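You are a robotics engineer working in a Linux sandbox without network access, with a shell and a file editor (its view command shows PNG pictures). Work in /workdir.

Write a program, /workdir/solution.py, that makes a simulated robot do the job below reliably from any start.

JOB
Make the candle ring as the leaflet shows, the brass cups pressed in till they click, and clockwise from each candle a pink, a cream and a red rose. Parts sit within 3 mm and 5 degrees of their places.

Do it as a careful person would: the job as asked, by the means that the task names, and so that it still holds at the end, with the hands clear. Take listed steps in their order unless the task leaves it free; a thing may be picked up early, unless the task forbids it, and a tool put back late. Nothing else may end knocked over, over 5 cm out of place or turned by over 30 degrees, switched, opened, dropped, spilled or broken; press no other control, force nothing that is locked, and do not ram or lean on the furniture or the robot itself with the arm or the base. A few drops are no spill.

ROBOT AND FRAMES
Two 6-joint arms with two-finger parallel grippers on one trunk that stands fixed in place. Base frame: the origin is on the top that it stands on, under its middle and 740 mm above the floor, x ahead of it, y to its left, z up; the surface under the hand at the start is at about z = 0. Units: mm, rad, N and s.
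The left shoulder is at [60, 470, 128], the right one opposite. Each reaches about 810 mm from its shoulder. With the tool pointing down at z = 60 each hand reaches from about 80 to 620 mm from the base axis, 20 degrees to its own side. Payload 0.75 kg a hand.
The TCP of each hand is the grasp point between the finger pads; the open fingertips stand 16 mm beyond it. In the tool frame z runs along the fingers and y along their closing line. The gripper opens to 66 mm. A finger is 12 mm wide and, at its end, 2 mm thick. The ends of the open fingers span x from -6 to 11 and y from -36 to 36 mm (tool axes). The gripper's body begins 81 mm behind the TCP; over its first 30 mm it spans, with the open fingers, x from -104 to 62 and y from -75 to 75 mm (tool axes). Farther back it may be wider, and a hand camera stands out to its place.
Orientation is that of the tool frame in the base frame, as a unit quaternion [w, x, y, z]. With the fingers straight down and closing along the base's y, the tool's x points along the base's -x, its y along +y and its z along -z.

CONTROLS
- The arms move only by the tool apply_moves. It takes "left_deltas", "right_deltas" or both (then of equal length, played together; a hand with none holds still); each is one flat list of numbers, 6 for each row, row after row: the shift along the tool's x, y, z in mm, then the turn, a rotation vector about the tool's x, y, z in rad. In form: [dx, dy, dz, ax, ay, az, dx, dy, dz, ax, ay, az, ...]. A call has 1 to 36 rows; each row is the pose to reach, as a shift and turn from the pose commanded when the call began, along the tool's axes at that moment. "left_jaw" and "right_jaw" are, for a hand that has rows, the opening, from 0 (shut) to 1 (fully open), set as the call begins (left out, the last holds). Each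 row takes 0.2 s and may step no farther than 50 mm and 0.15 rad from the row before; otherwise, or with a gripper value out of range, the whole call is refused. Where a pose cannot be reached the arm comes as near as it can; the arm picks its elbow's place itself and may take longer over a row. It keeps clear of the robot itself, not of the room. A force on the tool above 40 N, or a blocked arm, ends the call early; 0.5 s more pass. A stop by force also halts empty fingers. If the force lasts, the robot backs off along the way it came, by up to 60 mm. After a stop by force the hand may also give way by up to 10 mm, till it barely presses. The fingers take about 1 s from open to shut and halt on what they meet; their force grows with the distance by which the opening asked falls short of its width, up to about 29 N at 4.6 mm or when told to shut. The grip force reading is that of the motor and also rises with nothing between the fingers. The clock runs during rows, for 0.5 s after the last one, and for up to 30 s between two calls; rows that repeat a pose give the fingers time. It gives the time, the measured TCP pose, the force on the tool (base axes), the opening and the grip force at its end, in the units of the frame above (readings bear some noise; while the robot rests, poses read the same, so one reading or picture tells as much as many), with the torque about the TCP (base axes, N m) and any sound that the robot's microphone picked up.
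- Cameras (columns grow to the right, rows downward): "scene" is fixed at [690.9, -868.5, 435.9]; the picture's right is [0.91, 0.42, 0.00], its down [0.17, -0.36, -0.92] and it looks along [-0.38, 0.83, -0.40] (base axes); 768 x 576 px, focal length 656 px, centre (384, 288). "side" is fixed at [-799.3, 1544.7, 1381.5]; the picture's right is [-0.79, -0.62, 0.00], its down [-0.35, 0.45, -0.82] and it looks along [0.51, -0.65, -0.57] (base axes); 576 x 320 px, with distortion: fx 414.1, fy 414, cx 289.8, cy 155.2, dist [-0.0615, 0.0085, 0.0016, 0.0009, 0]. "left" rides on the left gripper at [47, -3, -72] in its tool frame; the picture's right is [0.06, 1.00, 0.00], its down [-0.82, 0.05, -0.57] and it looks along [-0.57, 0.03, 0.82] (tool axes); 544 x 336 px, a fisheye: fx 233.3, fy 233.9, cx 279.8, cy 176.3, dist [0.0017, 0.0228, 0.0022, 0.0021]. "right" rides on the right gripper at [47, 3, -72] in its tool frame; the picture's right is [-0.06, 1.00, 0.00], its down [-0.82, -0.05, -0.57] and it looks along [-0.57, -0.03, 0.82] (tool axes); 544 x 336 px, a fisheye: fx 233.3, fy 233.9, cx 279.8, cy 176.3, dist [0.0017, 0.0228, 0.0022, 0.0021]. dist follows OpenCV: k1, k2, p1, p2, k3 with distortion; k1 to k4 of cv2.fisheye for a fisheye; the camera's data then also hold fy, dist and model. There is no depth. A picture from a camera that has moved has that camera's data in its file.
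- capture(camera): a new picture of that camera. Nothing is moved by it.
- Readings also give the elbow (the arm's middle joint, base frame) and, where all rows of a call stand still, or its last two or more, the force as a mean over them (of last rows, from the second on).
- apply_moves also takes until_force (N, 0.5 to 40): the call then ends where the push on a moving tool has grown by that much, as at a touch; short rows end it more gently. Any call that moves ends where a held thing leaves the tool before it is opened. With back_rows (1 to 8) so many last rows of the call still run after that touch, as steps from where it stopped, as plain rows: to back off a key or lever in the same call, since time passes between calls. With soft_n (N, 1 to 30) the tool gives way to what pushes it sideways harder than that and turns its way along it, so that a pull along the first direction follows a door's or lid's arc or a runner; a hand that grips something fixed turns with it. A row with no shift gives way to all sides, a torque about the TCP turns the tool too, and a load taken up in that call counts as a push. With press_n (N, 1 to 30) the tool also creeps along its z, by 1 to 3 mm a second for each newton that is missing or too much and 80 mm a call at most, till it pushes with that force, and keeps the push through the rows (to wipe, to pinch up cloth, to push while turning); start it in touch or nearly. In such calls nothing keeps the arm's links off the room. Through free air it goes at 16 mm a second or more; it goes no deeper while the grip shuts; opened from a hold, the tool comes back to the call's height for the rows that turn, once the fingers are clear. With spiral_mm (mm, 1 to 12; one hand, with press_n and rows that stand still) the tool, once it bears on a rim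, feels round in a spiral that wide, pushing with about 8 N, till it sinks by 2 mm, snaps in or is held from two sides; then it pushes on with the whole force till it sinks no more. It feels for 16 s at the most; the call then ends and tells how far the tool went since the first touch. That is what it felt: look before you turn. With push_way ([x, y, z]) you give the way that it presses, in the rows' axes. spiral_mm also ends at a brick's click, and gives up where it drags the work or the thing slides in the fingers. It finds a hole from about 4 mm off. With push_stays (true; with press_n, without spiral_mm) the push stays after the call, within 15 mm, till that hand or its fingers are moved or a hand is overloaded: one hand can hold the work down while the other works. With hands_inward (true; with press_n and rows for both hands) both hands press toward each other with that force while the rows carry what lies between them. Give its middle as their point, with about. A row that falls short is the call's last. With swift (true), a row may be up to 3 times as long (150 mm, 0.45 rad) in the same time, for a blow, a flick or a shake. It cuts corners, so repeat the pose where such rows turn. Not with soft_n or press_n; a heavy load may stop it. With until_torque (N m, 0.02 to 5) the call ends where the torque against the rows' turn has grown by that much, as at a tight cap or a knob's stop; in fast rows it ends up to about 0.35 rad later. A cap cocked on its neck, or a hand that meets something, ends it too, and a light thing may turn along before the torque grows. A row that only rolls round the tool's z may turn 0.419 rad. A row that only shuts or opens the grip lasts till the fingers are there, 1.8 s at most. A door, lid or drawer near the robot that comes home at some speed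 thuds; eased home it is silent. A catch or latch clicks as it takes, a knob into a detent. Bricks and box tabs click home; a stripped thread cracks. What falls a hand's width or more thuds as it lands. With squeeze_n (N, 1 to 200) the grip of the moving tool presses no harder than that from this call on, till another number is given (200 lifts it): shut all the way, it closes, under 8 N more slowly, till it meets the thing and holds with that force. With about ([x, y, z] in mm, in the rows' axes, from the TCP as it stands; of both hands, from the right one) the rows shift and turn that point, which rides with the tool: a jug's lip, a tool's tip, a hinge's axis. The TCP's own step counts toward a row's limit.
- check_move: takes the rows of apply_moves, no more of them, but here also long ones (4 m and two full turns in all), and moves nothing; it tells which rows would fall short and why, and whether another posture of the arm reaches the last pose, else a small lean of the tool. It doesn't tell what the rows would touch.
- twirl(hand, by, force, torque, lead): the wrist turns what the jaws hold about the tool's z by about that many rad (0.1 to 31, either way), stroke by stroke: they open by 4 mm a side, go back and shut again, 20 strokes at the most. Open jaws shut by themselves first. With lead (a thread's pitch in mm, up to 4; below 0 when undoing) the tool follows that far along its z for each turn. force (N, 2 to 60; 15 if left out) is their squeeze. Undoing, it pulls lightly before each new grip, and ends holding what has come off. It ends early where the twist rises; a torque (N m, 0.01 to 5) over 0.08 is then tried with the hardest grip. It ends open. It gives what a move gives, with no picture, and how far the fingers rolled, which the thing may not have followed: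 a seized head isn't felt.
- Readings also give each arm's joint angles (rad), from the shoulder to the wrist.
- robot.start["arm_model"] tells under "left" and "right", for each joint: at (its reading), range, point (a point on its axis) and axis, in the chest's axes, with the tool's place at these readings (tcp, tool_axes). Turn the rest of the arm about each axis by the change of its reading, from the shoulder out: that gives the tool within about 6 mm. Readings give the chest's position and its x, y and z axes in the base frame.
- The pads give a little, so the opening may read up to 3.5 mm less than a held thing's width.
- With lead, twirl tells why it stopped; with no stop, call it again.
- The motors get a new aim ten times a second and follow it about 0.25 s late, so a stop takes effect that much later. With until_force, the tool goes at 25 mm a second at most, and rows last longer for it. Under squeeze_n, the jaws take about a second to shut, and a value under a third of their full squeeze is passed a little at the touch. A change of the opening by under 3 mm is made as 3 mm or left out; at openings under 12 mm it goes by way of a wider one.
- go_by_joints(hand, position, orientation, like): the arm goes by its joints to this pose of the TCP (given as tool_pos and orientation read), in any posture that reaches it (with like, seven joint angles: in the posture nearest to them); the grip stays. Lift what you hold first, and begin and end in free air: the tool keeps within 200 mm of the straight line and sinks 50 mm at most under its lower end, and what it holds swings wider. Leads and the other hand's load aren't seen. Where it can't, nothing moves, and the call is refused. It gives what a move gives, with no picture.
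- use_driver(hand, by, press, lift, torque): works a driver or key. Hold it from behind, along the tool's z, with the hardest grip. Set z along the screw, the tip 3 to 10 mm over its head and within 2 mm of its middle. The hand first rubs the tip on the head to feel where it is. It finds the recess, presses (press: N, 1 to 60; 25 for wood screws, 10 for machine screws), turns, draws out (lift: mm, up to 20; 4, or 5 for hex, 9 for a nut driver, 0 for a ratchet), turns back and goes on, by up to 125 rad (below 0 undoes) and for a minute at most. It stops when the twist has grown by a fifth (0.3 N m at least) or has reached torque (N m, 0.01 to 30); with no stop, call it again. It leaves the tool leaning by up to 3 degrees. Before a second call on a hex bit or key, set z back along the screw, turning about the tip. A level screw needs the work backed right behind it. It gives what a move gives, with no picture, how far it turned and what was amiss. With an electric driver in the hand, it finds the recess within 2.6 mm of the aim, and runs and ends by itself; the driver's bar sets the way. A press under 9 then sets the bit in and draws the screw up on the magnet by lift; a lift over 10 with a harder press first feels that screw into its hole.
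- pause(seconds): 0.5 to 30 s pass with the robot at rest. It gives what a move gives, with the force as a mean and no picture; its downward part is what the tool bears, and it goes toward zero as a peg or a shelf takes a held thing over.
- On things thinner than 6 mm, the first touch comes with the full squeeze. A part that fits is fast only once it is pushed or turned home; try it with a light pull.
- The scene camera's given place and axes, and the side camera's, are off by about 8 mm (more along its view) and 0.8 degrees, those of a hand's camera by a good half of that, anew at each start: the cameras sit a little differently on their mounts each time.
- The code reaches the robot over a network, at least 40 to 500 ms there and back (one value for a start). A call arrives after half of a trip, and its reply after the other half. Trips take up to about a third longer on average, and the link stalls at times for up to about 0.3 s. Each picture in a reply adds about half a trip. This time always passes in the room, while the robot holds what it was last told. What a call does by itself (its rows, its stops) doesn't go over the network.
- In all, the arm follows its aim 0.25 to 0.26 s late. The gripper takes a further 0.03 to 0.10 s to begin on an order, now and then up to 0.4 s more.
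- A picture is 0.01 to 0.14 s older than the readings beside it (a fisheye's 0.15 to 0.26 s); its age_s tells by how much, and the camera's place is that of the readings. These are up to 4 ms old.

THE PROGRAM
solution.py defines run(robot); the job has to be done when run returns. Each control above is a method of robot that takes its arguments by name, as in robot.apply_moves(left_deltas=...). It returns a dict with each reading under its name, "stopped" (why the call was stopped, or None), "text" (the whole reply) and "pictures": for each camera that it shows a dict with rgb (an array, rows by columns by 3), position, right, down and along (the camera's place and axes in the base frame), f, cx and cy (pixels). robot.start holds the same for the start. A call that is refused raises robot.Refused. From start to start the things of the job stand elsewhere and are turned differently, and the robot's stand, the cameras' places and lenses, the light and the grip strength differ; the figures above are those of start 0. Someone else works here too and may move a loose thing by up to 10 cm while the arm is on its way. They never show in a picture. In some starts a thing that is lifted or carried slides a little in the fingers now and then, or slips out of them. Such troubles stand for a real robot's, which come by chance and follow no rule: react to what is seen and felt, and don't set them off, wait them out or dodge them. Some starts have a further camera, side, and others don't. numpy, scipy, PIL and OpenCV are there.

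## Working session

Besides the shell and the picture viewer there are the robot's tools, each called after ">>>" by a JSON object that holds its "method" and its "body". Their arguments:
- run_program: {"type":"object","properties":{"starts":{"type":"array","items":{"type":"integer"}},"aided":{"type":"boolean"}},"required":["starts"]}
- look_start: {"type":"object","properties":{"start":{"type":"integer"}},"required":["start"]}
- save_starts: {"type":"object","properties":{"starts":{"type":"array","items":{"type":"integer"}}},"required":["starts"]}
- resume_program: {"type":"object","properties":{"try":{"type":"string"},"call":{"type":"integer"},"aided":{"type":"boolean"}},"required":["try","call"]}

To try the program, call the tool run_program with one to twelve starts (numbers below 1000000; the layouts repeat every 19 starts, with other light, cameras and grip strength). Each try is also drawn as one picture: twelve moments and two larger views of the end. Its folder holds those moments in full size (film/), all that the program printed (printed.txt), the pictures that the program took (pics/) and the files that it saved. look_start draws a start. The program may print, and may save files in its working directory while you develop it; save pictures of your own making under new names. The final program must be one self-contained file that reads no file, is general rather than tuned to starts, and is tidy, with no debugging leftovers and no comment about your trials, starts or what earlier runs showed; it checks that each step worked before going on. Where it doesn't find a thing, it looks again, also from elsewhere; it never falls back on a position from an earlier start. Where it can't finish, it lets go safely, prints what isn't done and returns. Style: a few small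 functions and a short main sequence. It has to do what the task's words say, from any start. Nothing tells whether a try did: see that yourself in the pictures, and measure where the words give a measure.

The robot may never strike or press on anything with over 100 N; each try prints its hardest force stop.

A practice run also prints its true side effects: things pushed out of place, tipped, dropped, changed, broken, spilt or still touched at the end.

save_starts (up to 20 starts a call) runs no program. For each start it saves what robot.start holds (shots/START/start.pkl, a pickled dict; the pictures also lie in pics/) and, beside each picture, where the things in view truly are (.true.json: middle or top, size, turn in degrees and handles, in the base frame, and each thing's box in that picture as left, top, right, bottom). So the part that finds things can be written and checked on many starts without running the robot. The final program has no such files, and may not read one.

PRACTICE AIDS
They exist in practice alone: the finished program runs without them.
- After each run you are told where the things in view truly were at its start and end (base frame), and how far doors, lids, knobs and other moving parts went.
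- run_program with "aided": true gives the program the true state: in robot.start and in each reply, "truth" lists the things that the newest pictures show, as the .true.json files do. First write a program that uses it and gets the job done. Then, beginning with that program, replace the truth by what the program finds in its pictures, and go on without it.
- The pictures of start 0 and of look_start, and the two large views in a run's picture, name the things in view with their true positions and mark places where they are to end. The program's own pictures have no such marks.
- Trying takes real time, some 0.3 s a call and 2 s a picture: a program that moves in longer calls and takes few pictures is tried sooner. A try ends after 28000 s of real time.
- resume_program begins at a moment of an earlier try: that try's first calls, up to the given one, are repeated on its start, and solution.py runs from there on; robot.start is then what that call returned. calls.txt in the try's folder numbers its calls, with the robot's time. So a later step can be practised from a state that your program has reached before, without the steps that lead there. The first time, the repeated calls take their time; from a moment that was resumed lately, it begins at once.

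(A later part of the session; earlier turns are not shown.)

View /workdir/v/l0.png

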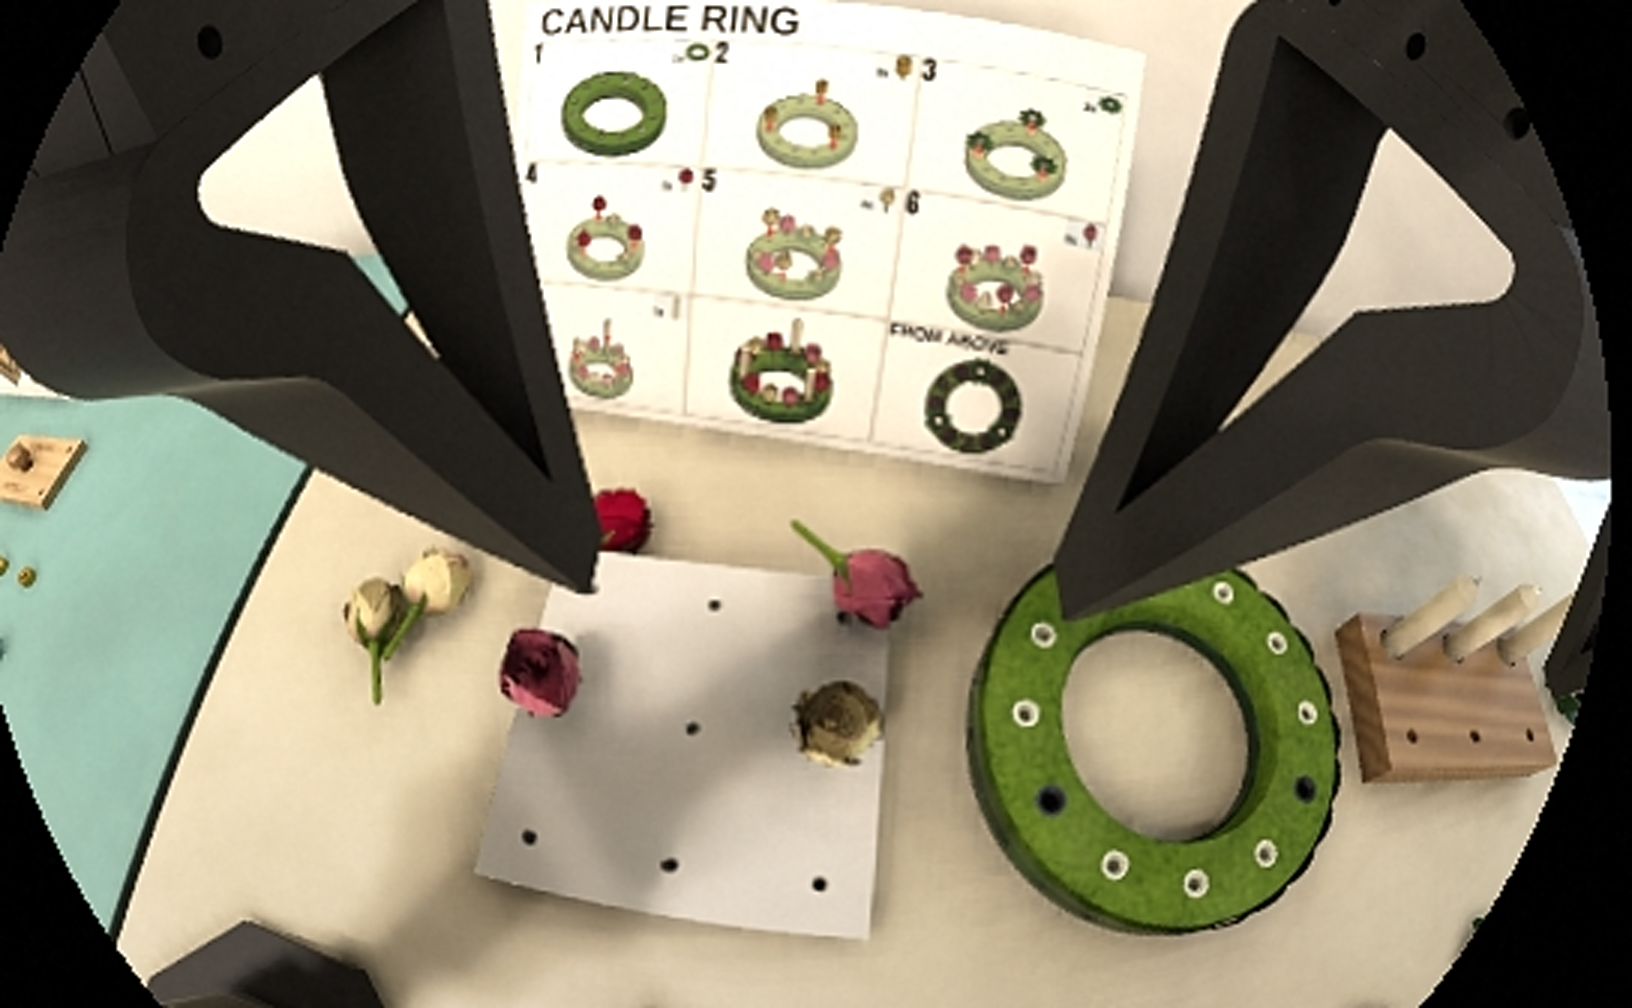

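View /workdir/v/sc0.png

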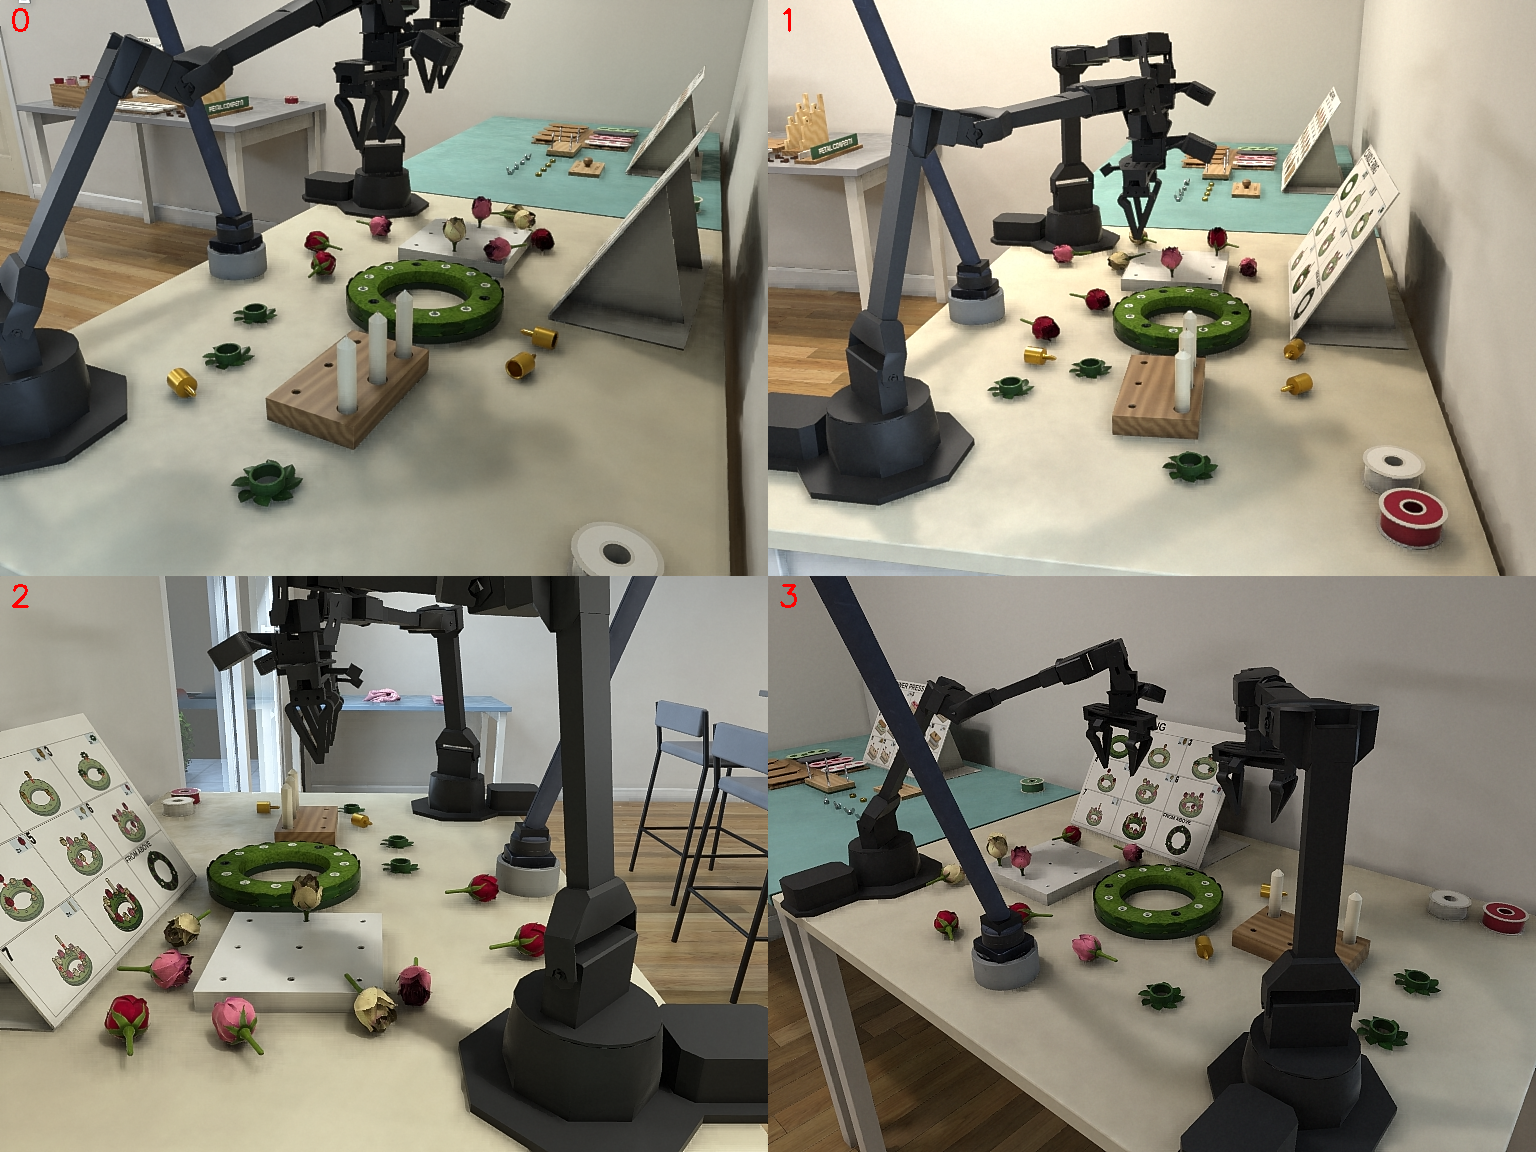

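View /workdir/v/sc1.png

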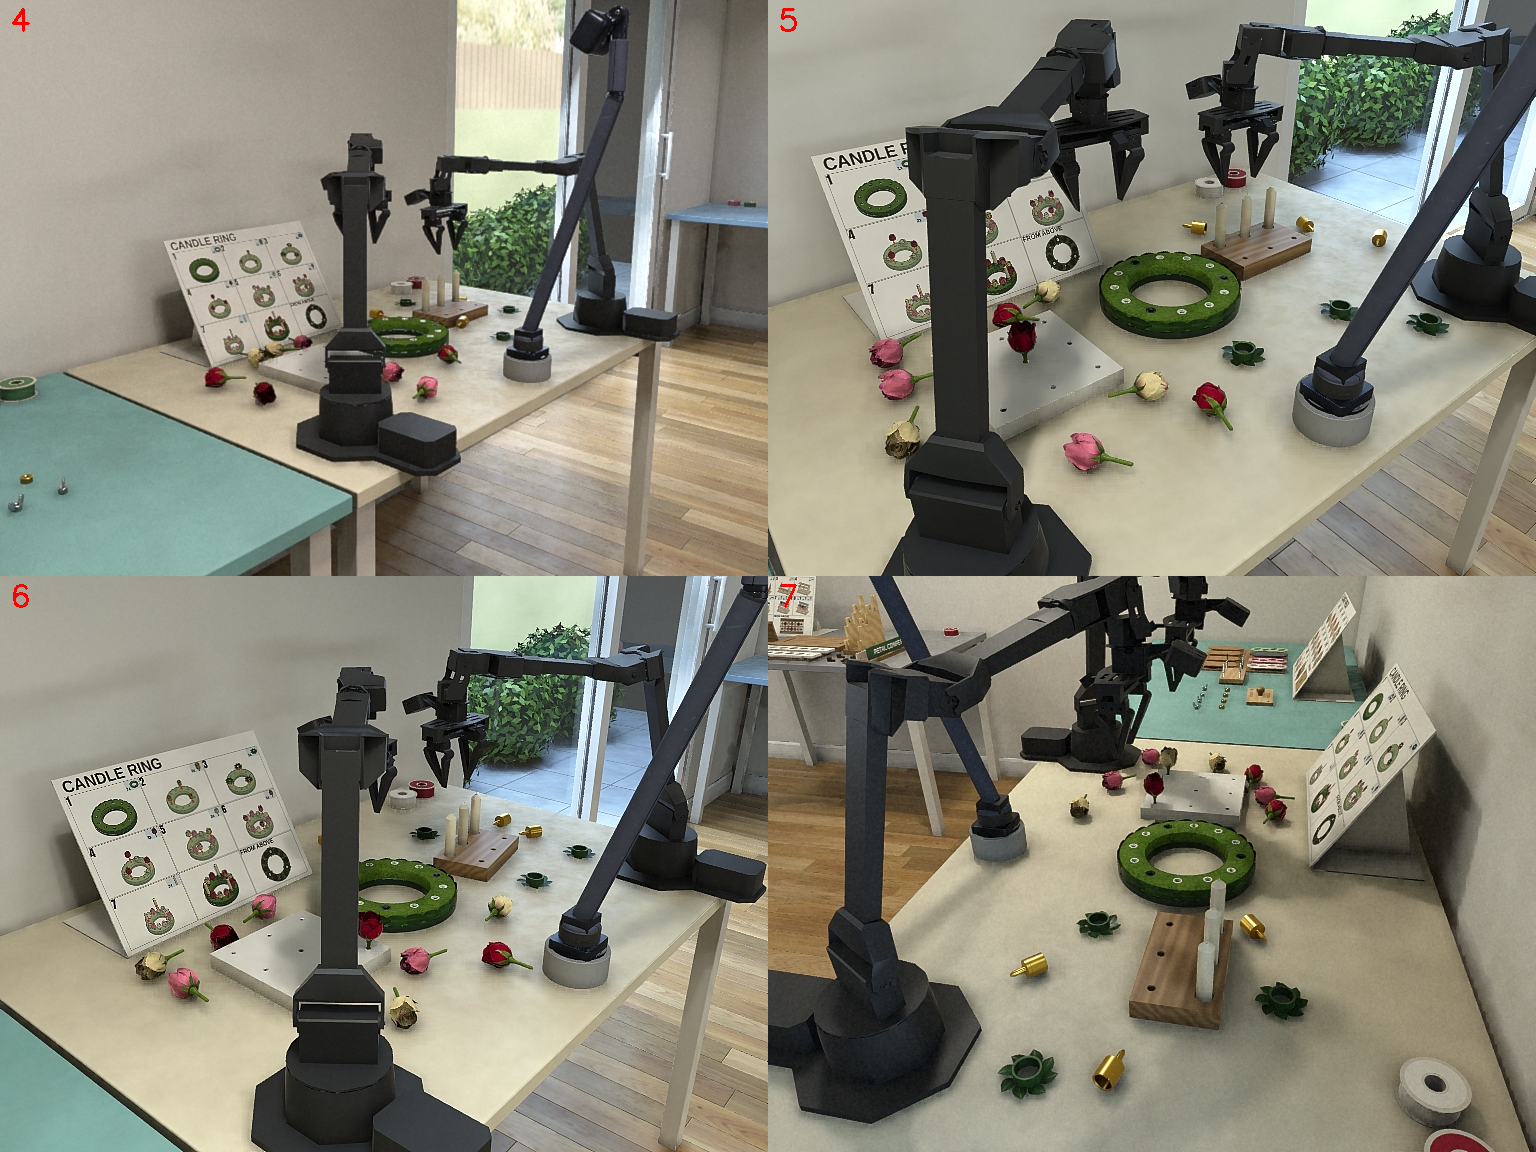

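View /workdir/v/sc2.png

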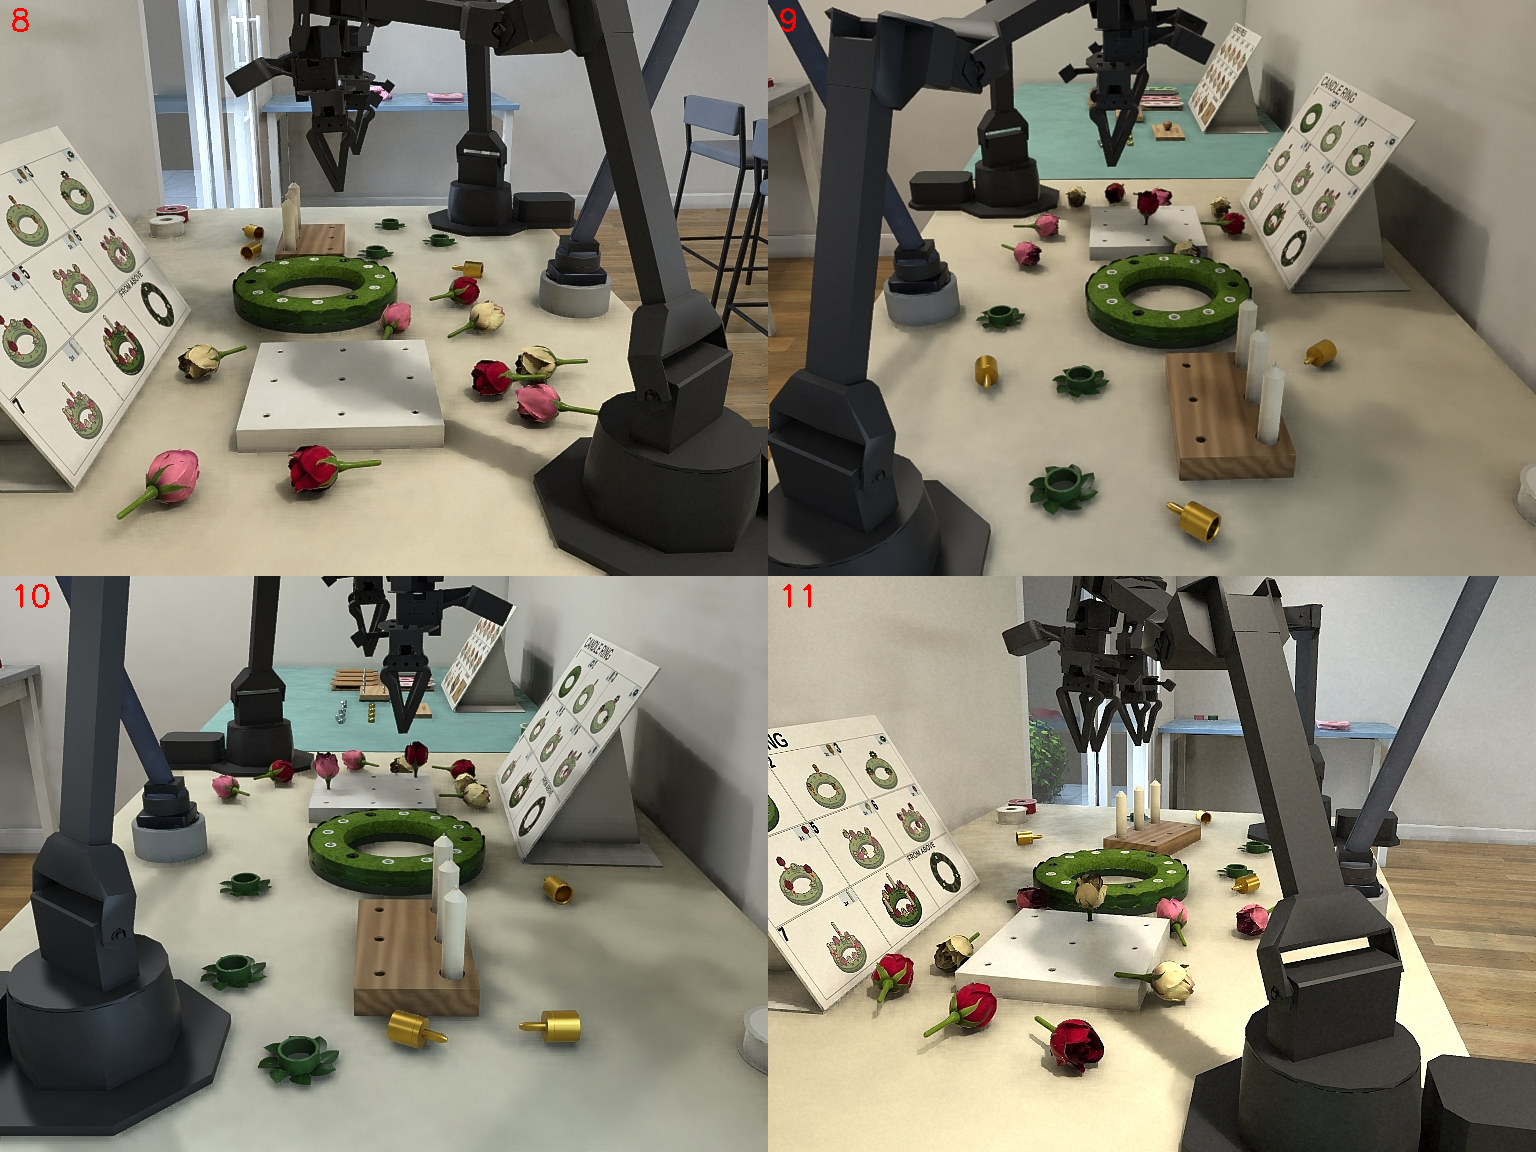

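View /workdir/v/sc3.png

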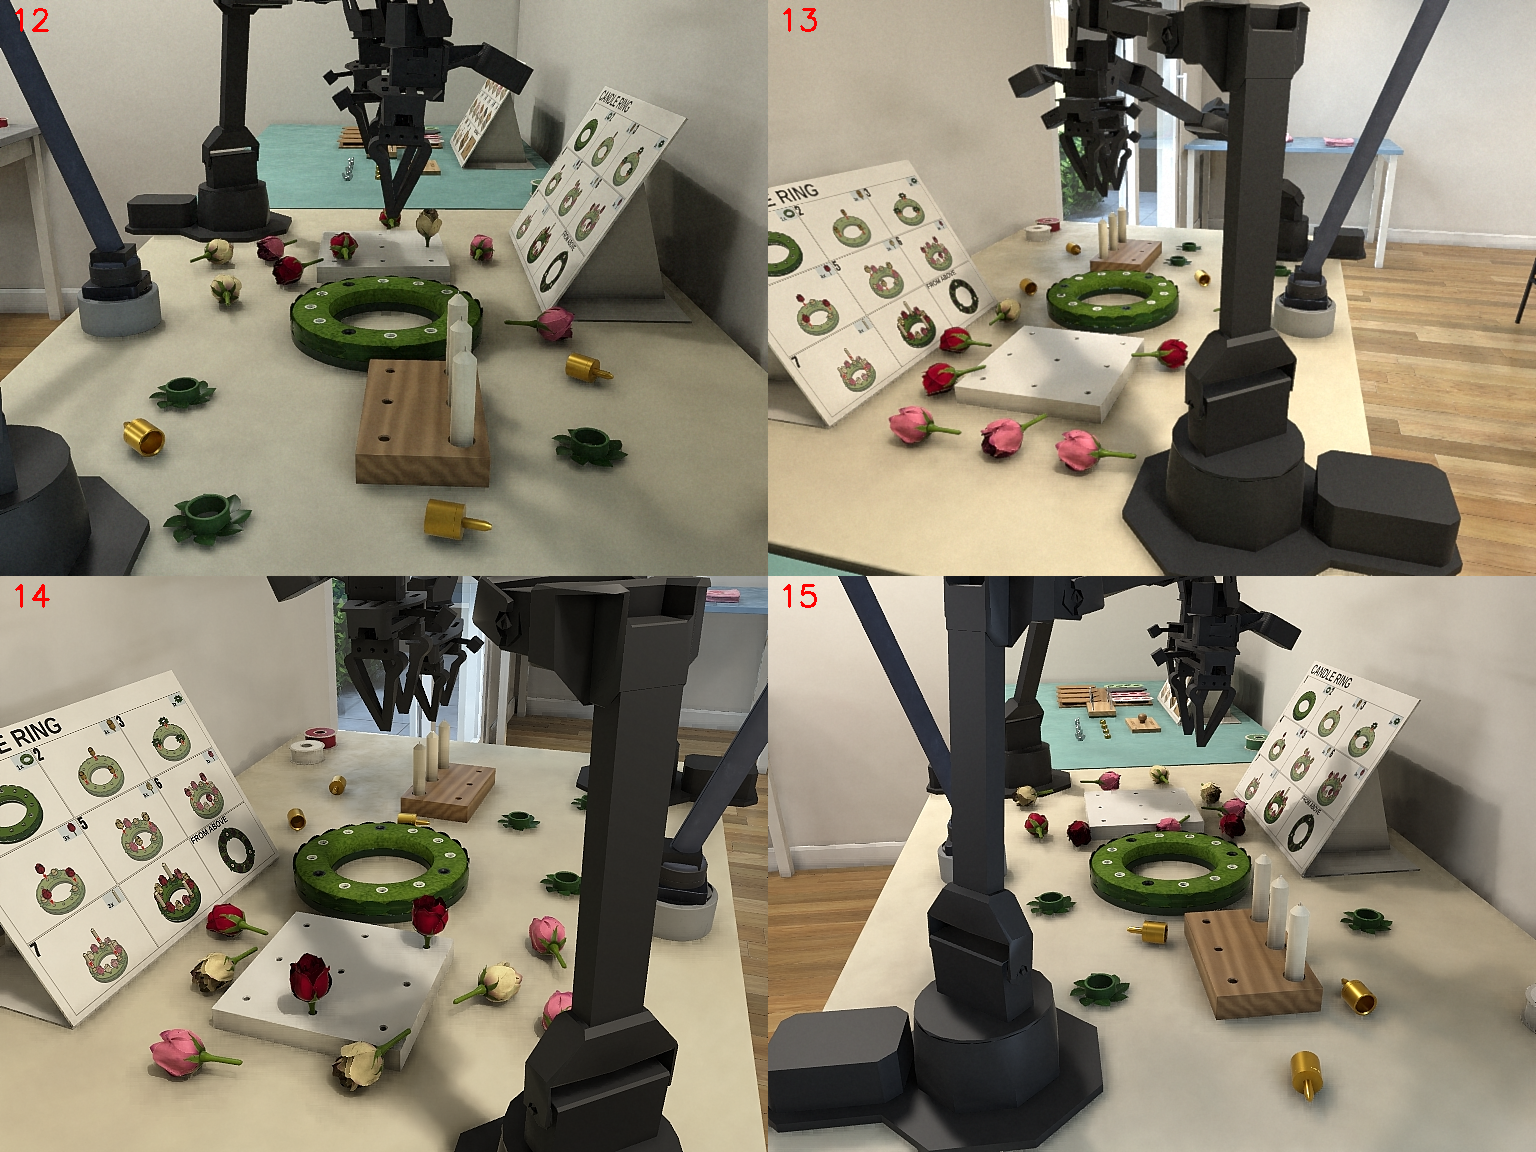

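View /workdir/v/sc4.png

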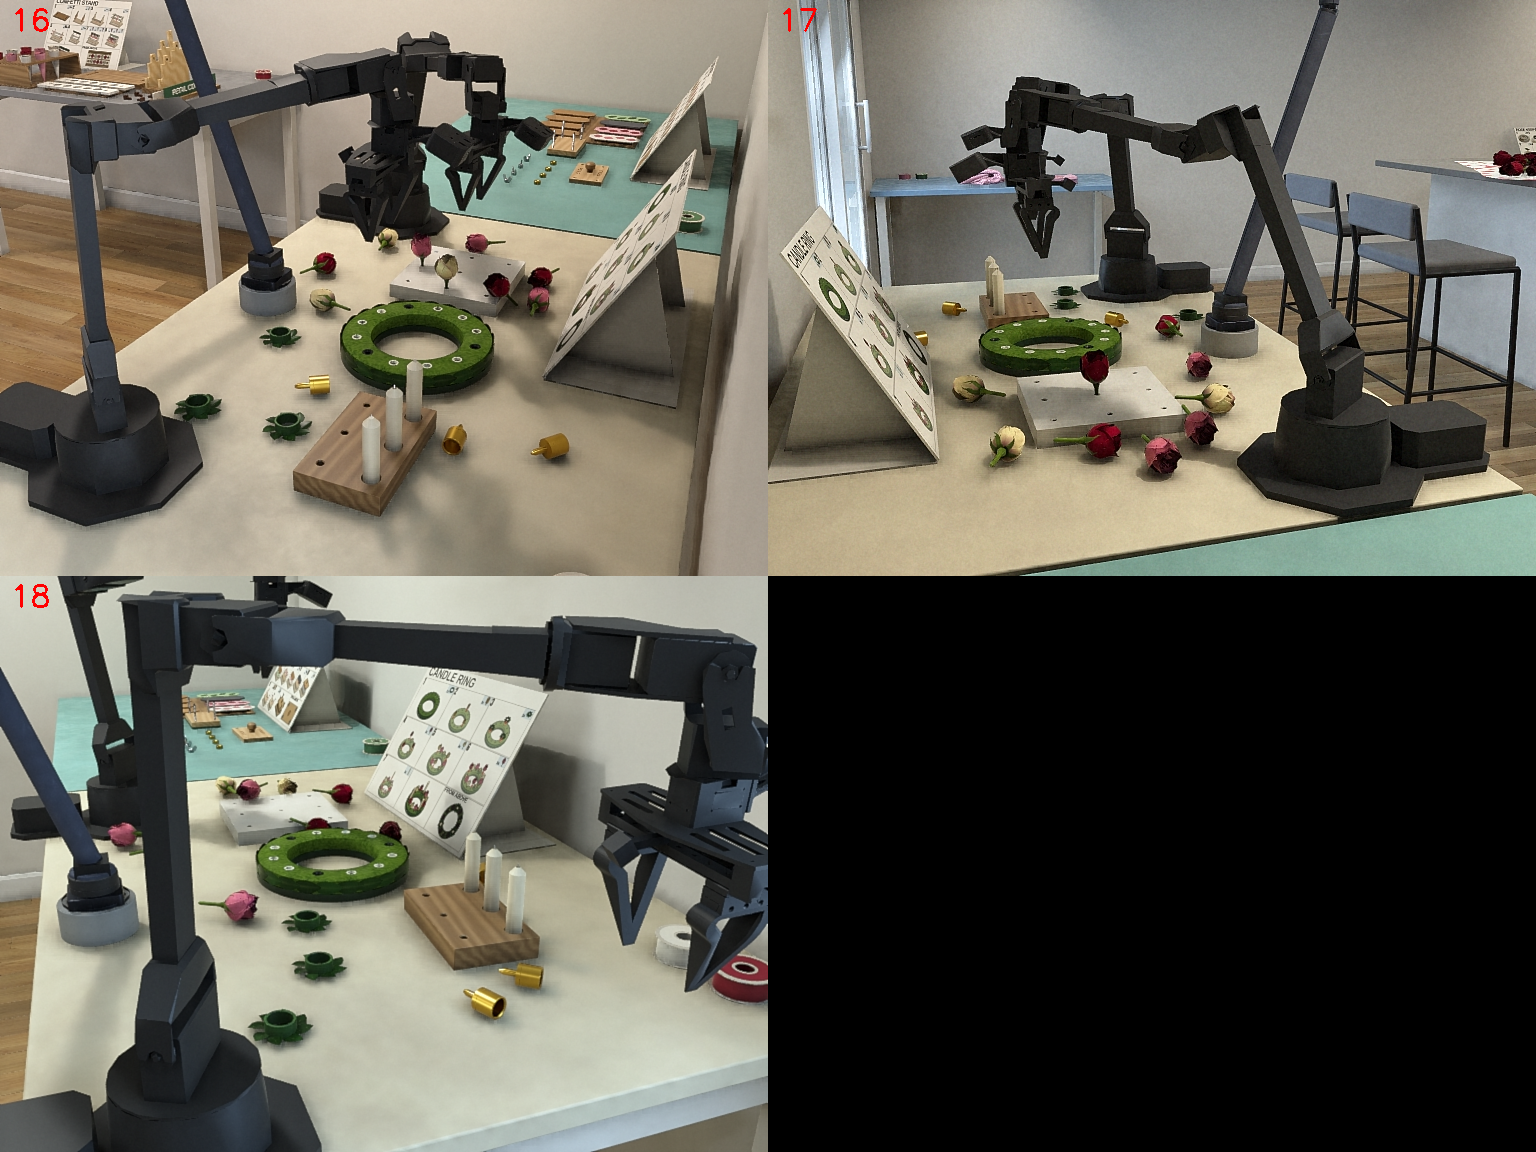

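```bash
cd /workdir; python3 -c "
import pickle,cv2,numpy as np,json
s=pickle.load(open('shots/14/start.pkl','rb'))
im=s['pictures']['scene']['rgb'][:,:,::-1]
cv2.imwrite('v/a.png',cv2.resize(im[80:470,0:300],None,fx=3.2,fy=3.2,interpolation=cv2.INTER_CUBIC))
for i in range(19):
    th={}
    for c in ['scene','left','right','side']:
        for t in json.load(open(f'shots/{i}/pics/000_{c}.true.json'))['things']:
            th[(t['name'],tuple(t['centre']))]=t
    out={}
    for (n,c),t in th.items(): out.setdefault(n,[]).append('%d,%d,%d/%d/%d'%(*c,t['yaw'],t['tilt']))
    print(i)
    for n in out: 
        if n!='candle': print('  ',n,' '.join(out[n]))
        else: print('  ',n,out[n][0],out[n][-1])
"
```

```text
0
   moss ring 355,-5,18/-90/0
   leaf collar 138,-146,8/-147/0 180,-266,8/177/0 368,-453,8/136/0
   candle 405,-202,61/-93/0 397,-338,61/-93/0
   rose head 151,22,22/-173/90 382,452,21/74/90 430,193,47/-39/90 103,130,22/-104/90 352,474,21/-66/90 337,338,47/-95/2 449,353,22/35/90 334,192,47/47/2 131,273,22/78/90
1
   moss ring 379,-2,18/-91/0
   leaf collar 261,-195,8/-94/0 159,-277,8/-11/0 447,-441,8/-153/0
   candle 417,-207,61/-87/0 424,-343,61/-87/0
   rose head 139,-79,22/59/90 224,288,27/-61/99 333,191,47/151/3 195,62,22/69/90 231,455,22/-128/90 96,318,22/-67/90 410,340,47/-24/2 417,447,22/-124/90 480,304,22/2/90
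2
   moss ring 390,0,18/-90/0
   leaf collar 204,-202,8/-104/0 202,-70,8/-93/0 302,-442,8/175/0
   candle 415,-217,61/-88/0 419,-353,61/-88/0
   rose head 100,70,22/-76/90 253,376,27/-148/99 494,312,22/-92/90 65,241,22/-70/90 485,192,22/161/90 199,325,22/176/90 480,426,22/23/90 334,192,47/47/2 370,428,22/35/90
3
   moss ring 315,-49,18/-92/0
   leaf collar 100,-230,8/-43/0 370,-507,8/151/0 225,-509,8/-171/0
   candle 379,-257,61/-90/0 379,-393,61/-90/0
   rose head 118,85,22/-145/90 212,290,47/-19/2 106,-93,22/-177/90 0,156,22/154/90 111,338,22/93/90 443,145,22/-5/90 410,305,26/91/97 288,395,22/151/90 210,215,47/118/2
4
   moss ring 355,-5,18/-90/0
   leaf collar 181,-195,8/-90/0 309,-431,8/90/0 577,-308,8/-100/0
   candle 429,-207,61/-90/0 429,-343,61/-90/0
   rose head 315,461,22/-117/90 497,332,22/-84/90 495,193,22/-101/90 424,462,22/132/90 476,258,22/143/90 74,265,22/13/90 154,55,22/61/90 372,159,29/21/105 205,223,25/-89/96
5
   moss ring 369,-33,18/-89/0
   leaf collar 175,-14,8/-94/0 160,-229,8/-54/0 45,-306,8/-72/0
   candle 429,-207,61/-90/0 429,-343,61/-90/0
   rose head 337,265,47/-90/2 310,447,22/-129/90 401,407,22/170/90 93,119,22/72/90 192,174,22/-16/90 492,392,22/-162/90 446,217,27/111/101 488,153,22/20/90 119,287,22/122/90
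6
   moss ring 372,2,18/-85/0
   leaf collar 215,-428,8/91/0 214,-243,8/97/0 521,-295,8/-90/0
   candle 380,-191,61/-77/0 411,-323,61/-77/0
   rose head 80,67,22/91/90 129,272,22/-127/90 492,217,22/15/90 260,190,47/123/2 478,421,22/-177/90 380,441,22/85/90 484,310,22/-100/90 185,-58,22/9/90 181,148,22/164/90
7
   moss ring 355,-5,18/-90/0
   leaf collar 527,-308,8/114/0 248,-196,8/-23/0 244,-481,8/23/0
   candle 429,-207,61/-90/0 429,-343,61/-90/0
   rose head 448,365,15/175/72 262,340,47/-19/2 501,276,22/-92/90 260,190,47/123/2 355,458,22/23/90 159,303,22/-47/90 498,190,22/160/90 110,169,22/3/90 218,450,22/-74/90
8
   moss ring 377,-36,18/-86/0
   leaf collar 246,-442,8/-4/0 282,-253,8/166/0 159,-322,8/-135/0
   candle 429,-207,61/-90/0 429,-343,61/-90/0
   rose head 340,424,22/98/90 162,92,15/-72/72 274,101,15/107/72 177,-2,22/-60/90 92,226,21/93/90 490,449,22/-30/90 151,261,21/92/90 485,192,22/127/90 114,327,21/69/90
9
   moss ring 355,-5,18/-90/0
   leaf collar 234,-199,8/-80/0 115,-37,8/28/0 224,-379,8/-44/0
   candle 429,-207,61/-90/0 429,-343,61/-90/0
   rose head 337,265,47/-90/2 202,453,22/0/90 119,160,22/50/90 287,476,22/-17/90 488,383,22/-2/90 354,436,21/-118/90 476,269,24/96/95 386,155,27/39/100 137,274,22/89/90
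10
   moss ring 319,-35,18/-98/0
   leaf collar 127,-135,8/-84/0 150,-346,8/-44/0 229,-486,8/77/0
   candle 364,-253,61/-90/0 364,-389,61/-90/0
   rose head 431,356,22/62/90 354,386,22/-50/90 50,221,22/-133/90 103,317,22/135/90 436,195,22/88/90 262,405,22/-131/90 360,290,47/-24/2 443,272,22/5/90 210,215,47/118/2
11
   moss ring 355,-55,18/-90/0
   leaf collar 167,-171,8/101/0 415,-540,8/-98/0 142,-332,8/155/0
   candle 391,-275,61/-107/0 350,-405,61/-107/0
   rose head 495,343,22/19/90 224,290,27/-74/100 459,55,15/53/72 286,407,22/-127/90 461,242,22/179/90 228,110,15/31/74 394,392,22/-18/90 334,142,47/47/2 120,69,22/152/90
12
   moss ring 346,-28,18/-87/0
   leaf collar 133,-207,8/-147/0 535,-309,8/-101/0 206,-418,8/-14/0
   candle 419,-204,61/-92/0 413,-340,61/-92/0
   rose head 216,159,25/-55/96 66,231,22/148/90 535,-52,22/81/90 283,174,47/-173/90 412,263,47/-164/2 495,252,22/166/90 354,442,22/-176/90 128,51,22/-166/90 170,278,22/-35/90
13
   moss ring 340,-2,18/-88/0
   leaf collar 279,-413,8/-81/0 281,-291,8/88/0 56,-274,8/-76/0
   candle 429,-207,61/-90/0 429,-343,61/-90/0
   rose head 496,235,22/87/90 110,286,22/174/90 414,451,22/90/90 200,210,25/-61/96 496,125,22/-1/90 210,448,22/95/90 451,339,26/124/98 123,-12,22/-42/90 312,431,22/154/90
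14
   moss ring 379,10,18/80/0
   leaf collar 133,-46,8/-65/0 231,-234,8/-13/0 127,-343,8/-57/0
   candle 401,-244,61/-92/0 397,-379,61/-92/0
   rose head 336,339,47/-160/0 255,377,26/149/100 127,139,22/26/90 260,190,47/123/2 461,286,22/159/90 411,426,22/96/90 490,208,22/79/90 183,240,22/-36/90 103,281,22/-3/90
15
   moss ring 296,-64,18/-88/0
   leaf collar 118,-131,8/-79/0 170,-353,8/116/0 531,-241,8/-39/0
   candle 379,-257,61/-90/0 379,-393,61/-90/0
   rose head 98,126,22/-172/90 87,324,22/-61/90 332,101,26/-44/99 165,117,22/2/90 432,304,22/5/90 222,391,22/79/90 427,119,22/8/90 354,405,22/-171/90 436,184,22/68/90
16
   moss ring 305,-55,18/-90/0
   leaf collar 86,-105,8/-3/0 219,-314,8/-77/0 82,-325,8/159/0
   candle 379,-257,61/-90/0 379,-393,61/-90/0
   rose head 26,135,22/159/90 121,11,22/-103/90 445,150,22/-177/90 387,154,33/-61/43 96,301,22/-173/90 285,383,22/-56/90 434,282,21/-21/90 284,142,47/47/2 210,215,47/118/2
17
   moss ring 305,-55,18/-90/0
   leaf collar 201,-489,8/-87/0 1,-216,8/-152/0 223,-369,8/-167/0
   candle 373,-243,61/-89/0 375,-379,61/-89/0
   rose head 287,215,47/-90/2 440,144,22/50/90 99,103,22/176/90 78,-80,22/5/90 431,354,22/-24/90 255,401,22/-173/90 328,355,22/-110/90 145,266,25/-96/95 185,340,26/-177/97
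18
   moss ring 355,95,18/-90/0
   leaf collar 265,-80,8/-90/0 247,-203,8/-59/0 172,-319,8/-93/0
   candle 500,-104,61/-93/0 493,-240,61/-93/0
   rose head 460,446,25/64/97 272,561,22/-170/90 69,325,22/-93/90 360,255,27/38/100 384,544,22/5/90 307,458,47/-47/90 495,207,21/-22/90 93,240,22/107/90 168,-24,22/59/90
```

View /workdir/v/a.png

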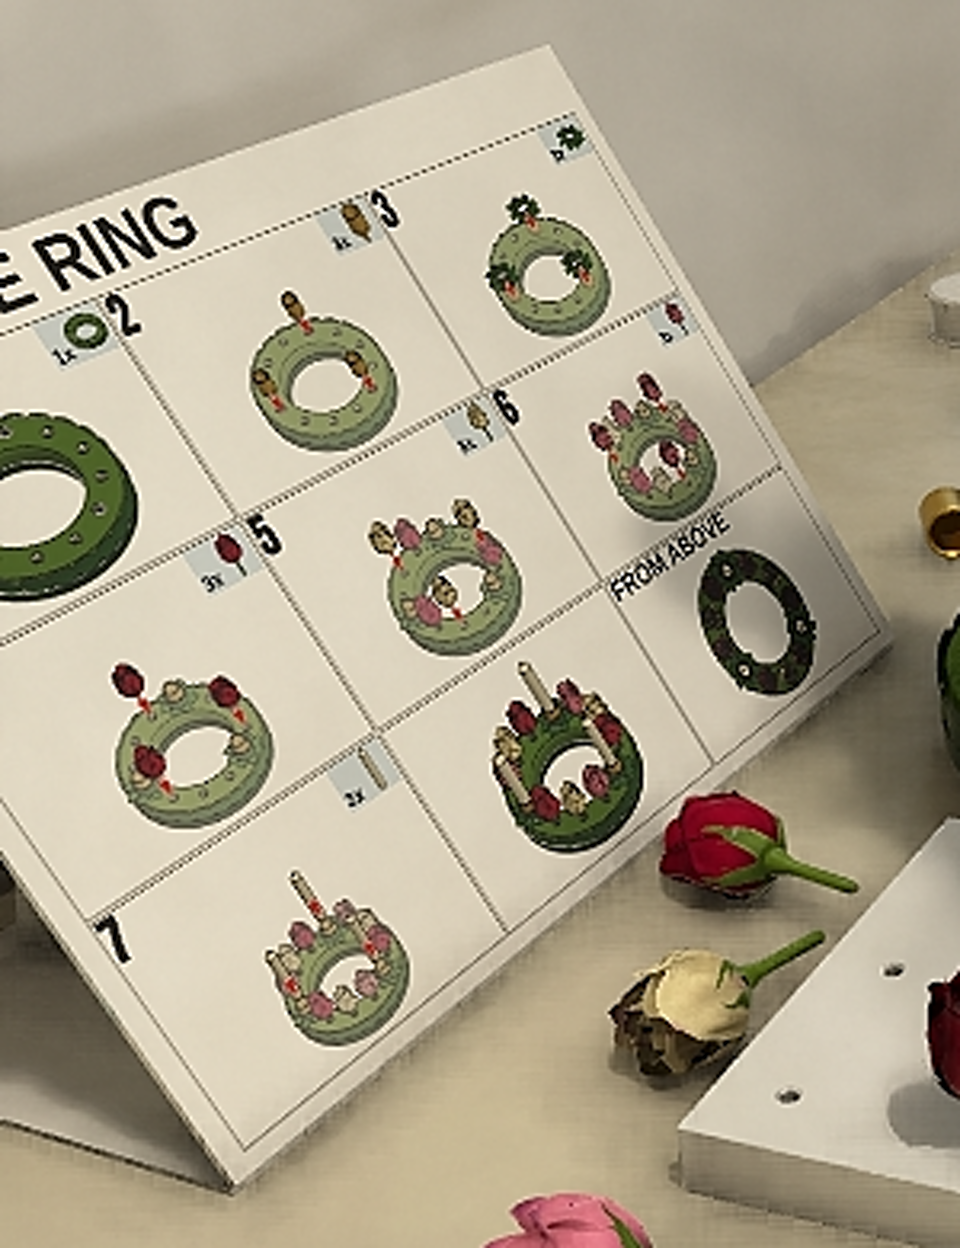

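```bash
mkdir -p /workdir/dev && cd /workdir/dev && cat > base.py <<'EOF'
import numpy as np
import cv2
from scipy.spatial.transform import Rotation

SIDE = {"left": 1.0, "right": -1.0}
LOW = np.array([-3.05, -1.81, 0.04, -3.05, -1.83, -3.05])
HIGH = np.array([3.05, 1.22, 3.10, 3.05, 2.19, 3.05])
UPPER = np.array([59.55, 0.0, 300.0])
FOREARM, HAND = 300.0, 199.7
EX, EY, EZ = np.eye(3)


def unit(v):
    return np.asarray(v, float) / np.linalg.norm(v)


def rot(v):
    return cv2.Rodrigues(np.asarray(v, float))[0]


def rotvec(R):
    return Rotation.from_matrix(R).as_rotvec()


def pose(R, p):
    T = np.eye(4)
    T[:3, :3], T[:3, 3] = R, p
    return T


def shoulder(side):
    return np.array([60.0, 470.0 * SIDE[side], 128.0])


def chain(side, q):
    s = -SIDE[side]
    R1 = rot(EZ * s * q[0])
    R2 = R1 @ rot(EY * q[1])
    R3 = R2 @ rot(EY * q[2])
    R4 = R3 @ rot(EZ * s * q[3])
    R5 = R4 @ rot(EY * q[4])
    R6 = R5 @ rot(EZ * s * q[5])
    p0 = shoulder(side)
    p1 = p0 + R2 @ UPPER
    p2 = p1 + R3[:, 2] * FOREARM
    axes = np.array([s * EZ, R1[:, 1], R1[:, 1], s * R3[:, 2], R4[:, 1], s * R5[:, 2]])
    return pose(R6, p2 + R6[:, 2] * HAND), axes, np.array([p0, p0, p1, p2, p2, p2])


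def fk(side, q):
    return chain(side, q)[0]


def ik(side, T):
    s = -SIDE[side]
    w = T[:3, 3] - T[:3, 2] * HAND - shoulder(side)
    a, d = np.linalg.norm(UPPER), np.linalg.norm(w)
    if not 120 < d < a + FOREARM - 2:
        return None
    yaw = np.arctan2(w[1], w[0])
    upper = np.arctan2(np.hypot(w[0], w[1]), w[2]) - np.arccos((a * a + d * d - FOREARM ** 2) / (2 * a * d))
    fore = upper + np.pi - np.arccos((a * a + FOREARM ** 2 - d * d) / (2 * a * FOREARM))
    q1 = upper - np.arctan2(UPPER[0], UPPER[2])
    M = (rot(EZ * yaw) @ rot(EY * fore)).T @ T[:3, :3]
    q = np.array([s * yaw, q1, fore - q1, s * np.arctan2(M[1, 2], M[0, 2]),
                  np.arccos(np.clip(M[2, 2], -1, 1)), s * np.arctan2(M[2, 1], -M[2, 0])])
    return q if np.all(q > LOW) and np.all(q < HIGH) else None


def tool(p, azimuth=0.0, tilt=0.0, roll=0.0):
    """Tool pose: the fingers lean by tilt toward azimuth, the camera under them for tilt > 0."""
    return pose(rot(EZ * azimuth) @ rot(EY * (np.pi - tilt)) @ rot(EZ * roll), p)


def joints(reply, side):
    return np.array(reply[side + "_joint angles"])[[0, 1, 3, 4, 5, 6]]


def read_pose(reply, side):
    w, x, y, z = reply[side + "_orientation"]
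    return pose(Rotation.from_quat([x, y, z, w]).as_matrix(), reply[side + "_tool_pos"])


def delta(A, B):
    D = np.linalg.inv(A) @ B
    return np.r_[D[:3, 3], rotvec(D[:3, :3])]
EOF
cat > explib.py <<'EOF'
import pickle, time as _t
LOG = []
class Rec:
    def __init__(s, robot):
        s.r = robot; s.last = robot.start; s.start = robot.start; s.Refused = robot.Refused
        s.cmd = {h: read_pose(robot.start, h) for h in SIDE}
        LOG.append(dict(name='start', args={}, reply=robot.start, tag='start'))
    def call(s, name, tag=None, **kw):
        t = _t.time()
        r = getattr(s.r, name)(**kw)
        LOG.append(dict(name=name, args=kw, reply=r, tag=tag, wall=_t.time() - t, cmd={h: s.cmd[h].copy() for h in SIDE}))
        if 'left_tool_pos' in r: s.last = r
        if r.get('stopped'): print('STOP', tag, r['stopped'])
        return r
    def rows(s, side, poses, tag=None, **kw):
        for i in range(0, len(poses), 36):
            part = poses[i:i + 36]
            d = np.concatenate([delta(s.cmd[side], T) for T in part])
            s.cmd[side] = part[-1]
            r = s.call('apply_moves', tag=tag, **{side + '_deltas': [float(x) for x in d]}, **kw)
        return r
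    def jmove(s, side, T, tag=None, hold=1, **kw):
        q0, q1 = ik(side, s.cmd[side]), ik(side, T)
        n = 1
        while True:
            P = [fk(side, q0 + (q1 - q0) * k / n) for k in range(n + 1)]
            D = np.array([delta(a, b) for a, b in zip(P, P[1:])])
            if np.linalg.norm(D[:, :3], axis=1).max() < 45 and np.linalg.norm(D[:, 3:], axis=1).max() < .14: break
            n += 1
        return s.rows(side, P[1:] + [P[-1]] * hold, tag, **kw)
    def lmove(s, side, T, step=30, tag=None, hold=1, **kw):
        A = s.cmd[side]; d = delta(A, T)
        n = int(max(np.linalg.norm(d[:3]) / step, np.linalg.norm(d[3:]) / .13)) + 1
        P = [A @ pose(rot(d[3:] * k / n), d[:3] * k / n) for k in range(1, n + 1)]
        return s.rows(side, P + [P[-1]] * hold, tag, **kw)
def dump():
    def plain(r): return {k: v for k, v in dict(r).items()}
    pickle.dump([dict(e, reply=plain(e['reply'])) for e in LOG], open('log.pkl', 'wb'))
EOF
cat > e1.py <<'EOF'
def run(robot):
    import os
    print(os.getcwd(), os.listdir('.'))
    r = Rec(robot)
    try:
        a = r.jmove('left', tool([250, 380, 280], -0.4))
        print(a['text'], list(a['pictures']), LOG[-1]['wall'])
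        a = r.call('capture', camera='left'); print(a['text'], list(a.keys()), LOG[-1]['wall'])
        a = r.call('pause', seconds=1); print(a['text'], LOG[-1]['wall'])
        a = r.call('check_move', right_deltas=[0,0,-900,0,0,0]); print(a['text'], LOG[-1]['wall'])
        a = r.jmove('right', tool([330, -40, 140], 1.0, 0.3)); print(a['text'], LOG[-1]['wall'])
        a = r.call('capture', camera='right')
        a = r.call('capture', camera='scene')
        T = r.cmd['right'].copy()
        for ax in range(3):
            for k in [1] * 6 + [-1] * 12 + [1] * 6:
                T = T.copy(); T[ax, 3] += k
                a = r.rows('right', [T], tag='step%d' % ax)
                print(ax, T[:3, 3], a['right_tool_pos'], a['right_joint angles'], a['right_ft_force'], round(LOG[-1]['wall'], 2), a['time'])
    finally:
        dump()
EOF
cat base.py explib.py e1.py > ../solution.py; cd ..; python3 -c "
import pickle,sys
sys.path.insert(0,'dev')
from base import *
s=pickle.load(open('shots/0/start.pkl','rb'))
for h in SIDE:
    q=joints(s,h); print(delta(fk(h,q),read_pose(s,h)), ik(h,read_pose(s,h))-q)
"
```

```text
[-3.01204615e-02 -2.62314089e-01  3.46000873e-01 -1.46844382e-04
 -8.29533420e-04 -3.75866683e-06] [ 8.47329819e-04  7.66886629e-05  1.11817734e-03 -7.48529855e-04
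 -1.62788736e-03  6.25700471e-04]
[ 2.55379258e-01  7.04917165e-02  5.17358104e-02  1.88099829e-04
 -3.42794087e-04  2.62182827e-06] [ 0.00069759 -0.00056313  0.00116352 -0.00041534 -0.000597    0.00053626]
```

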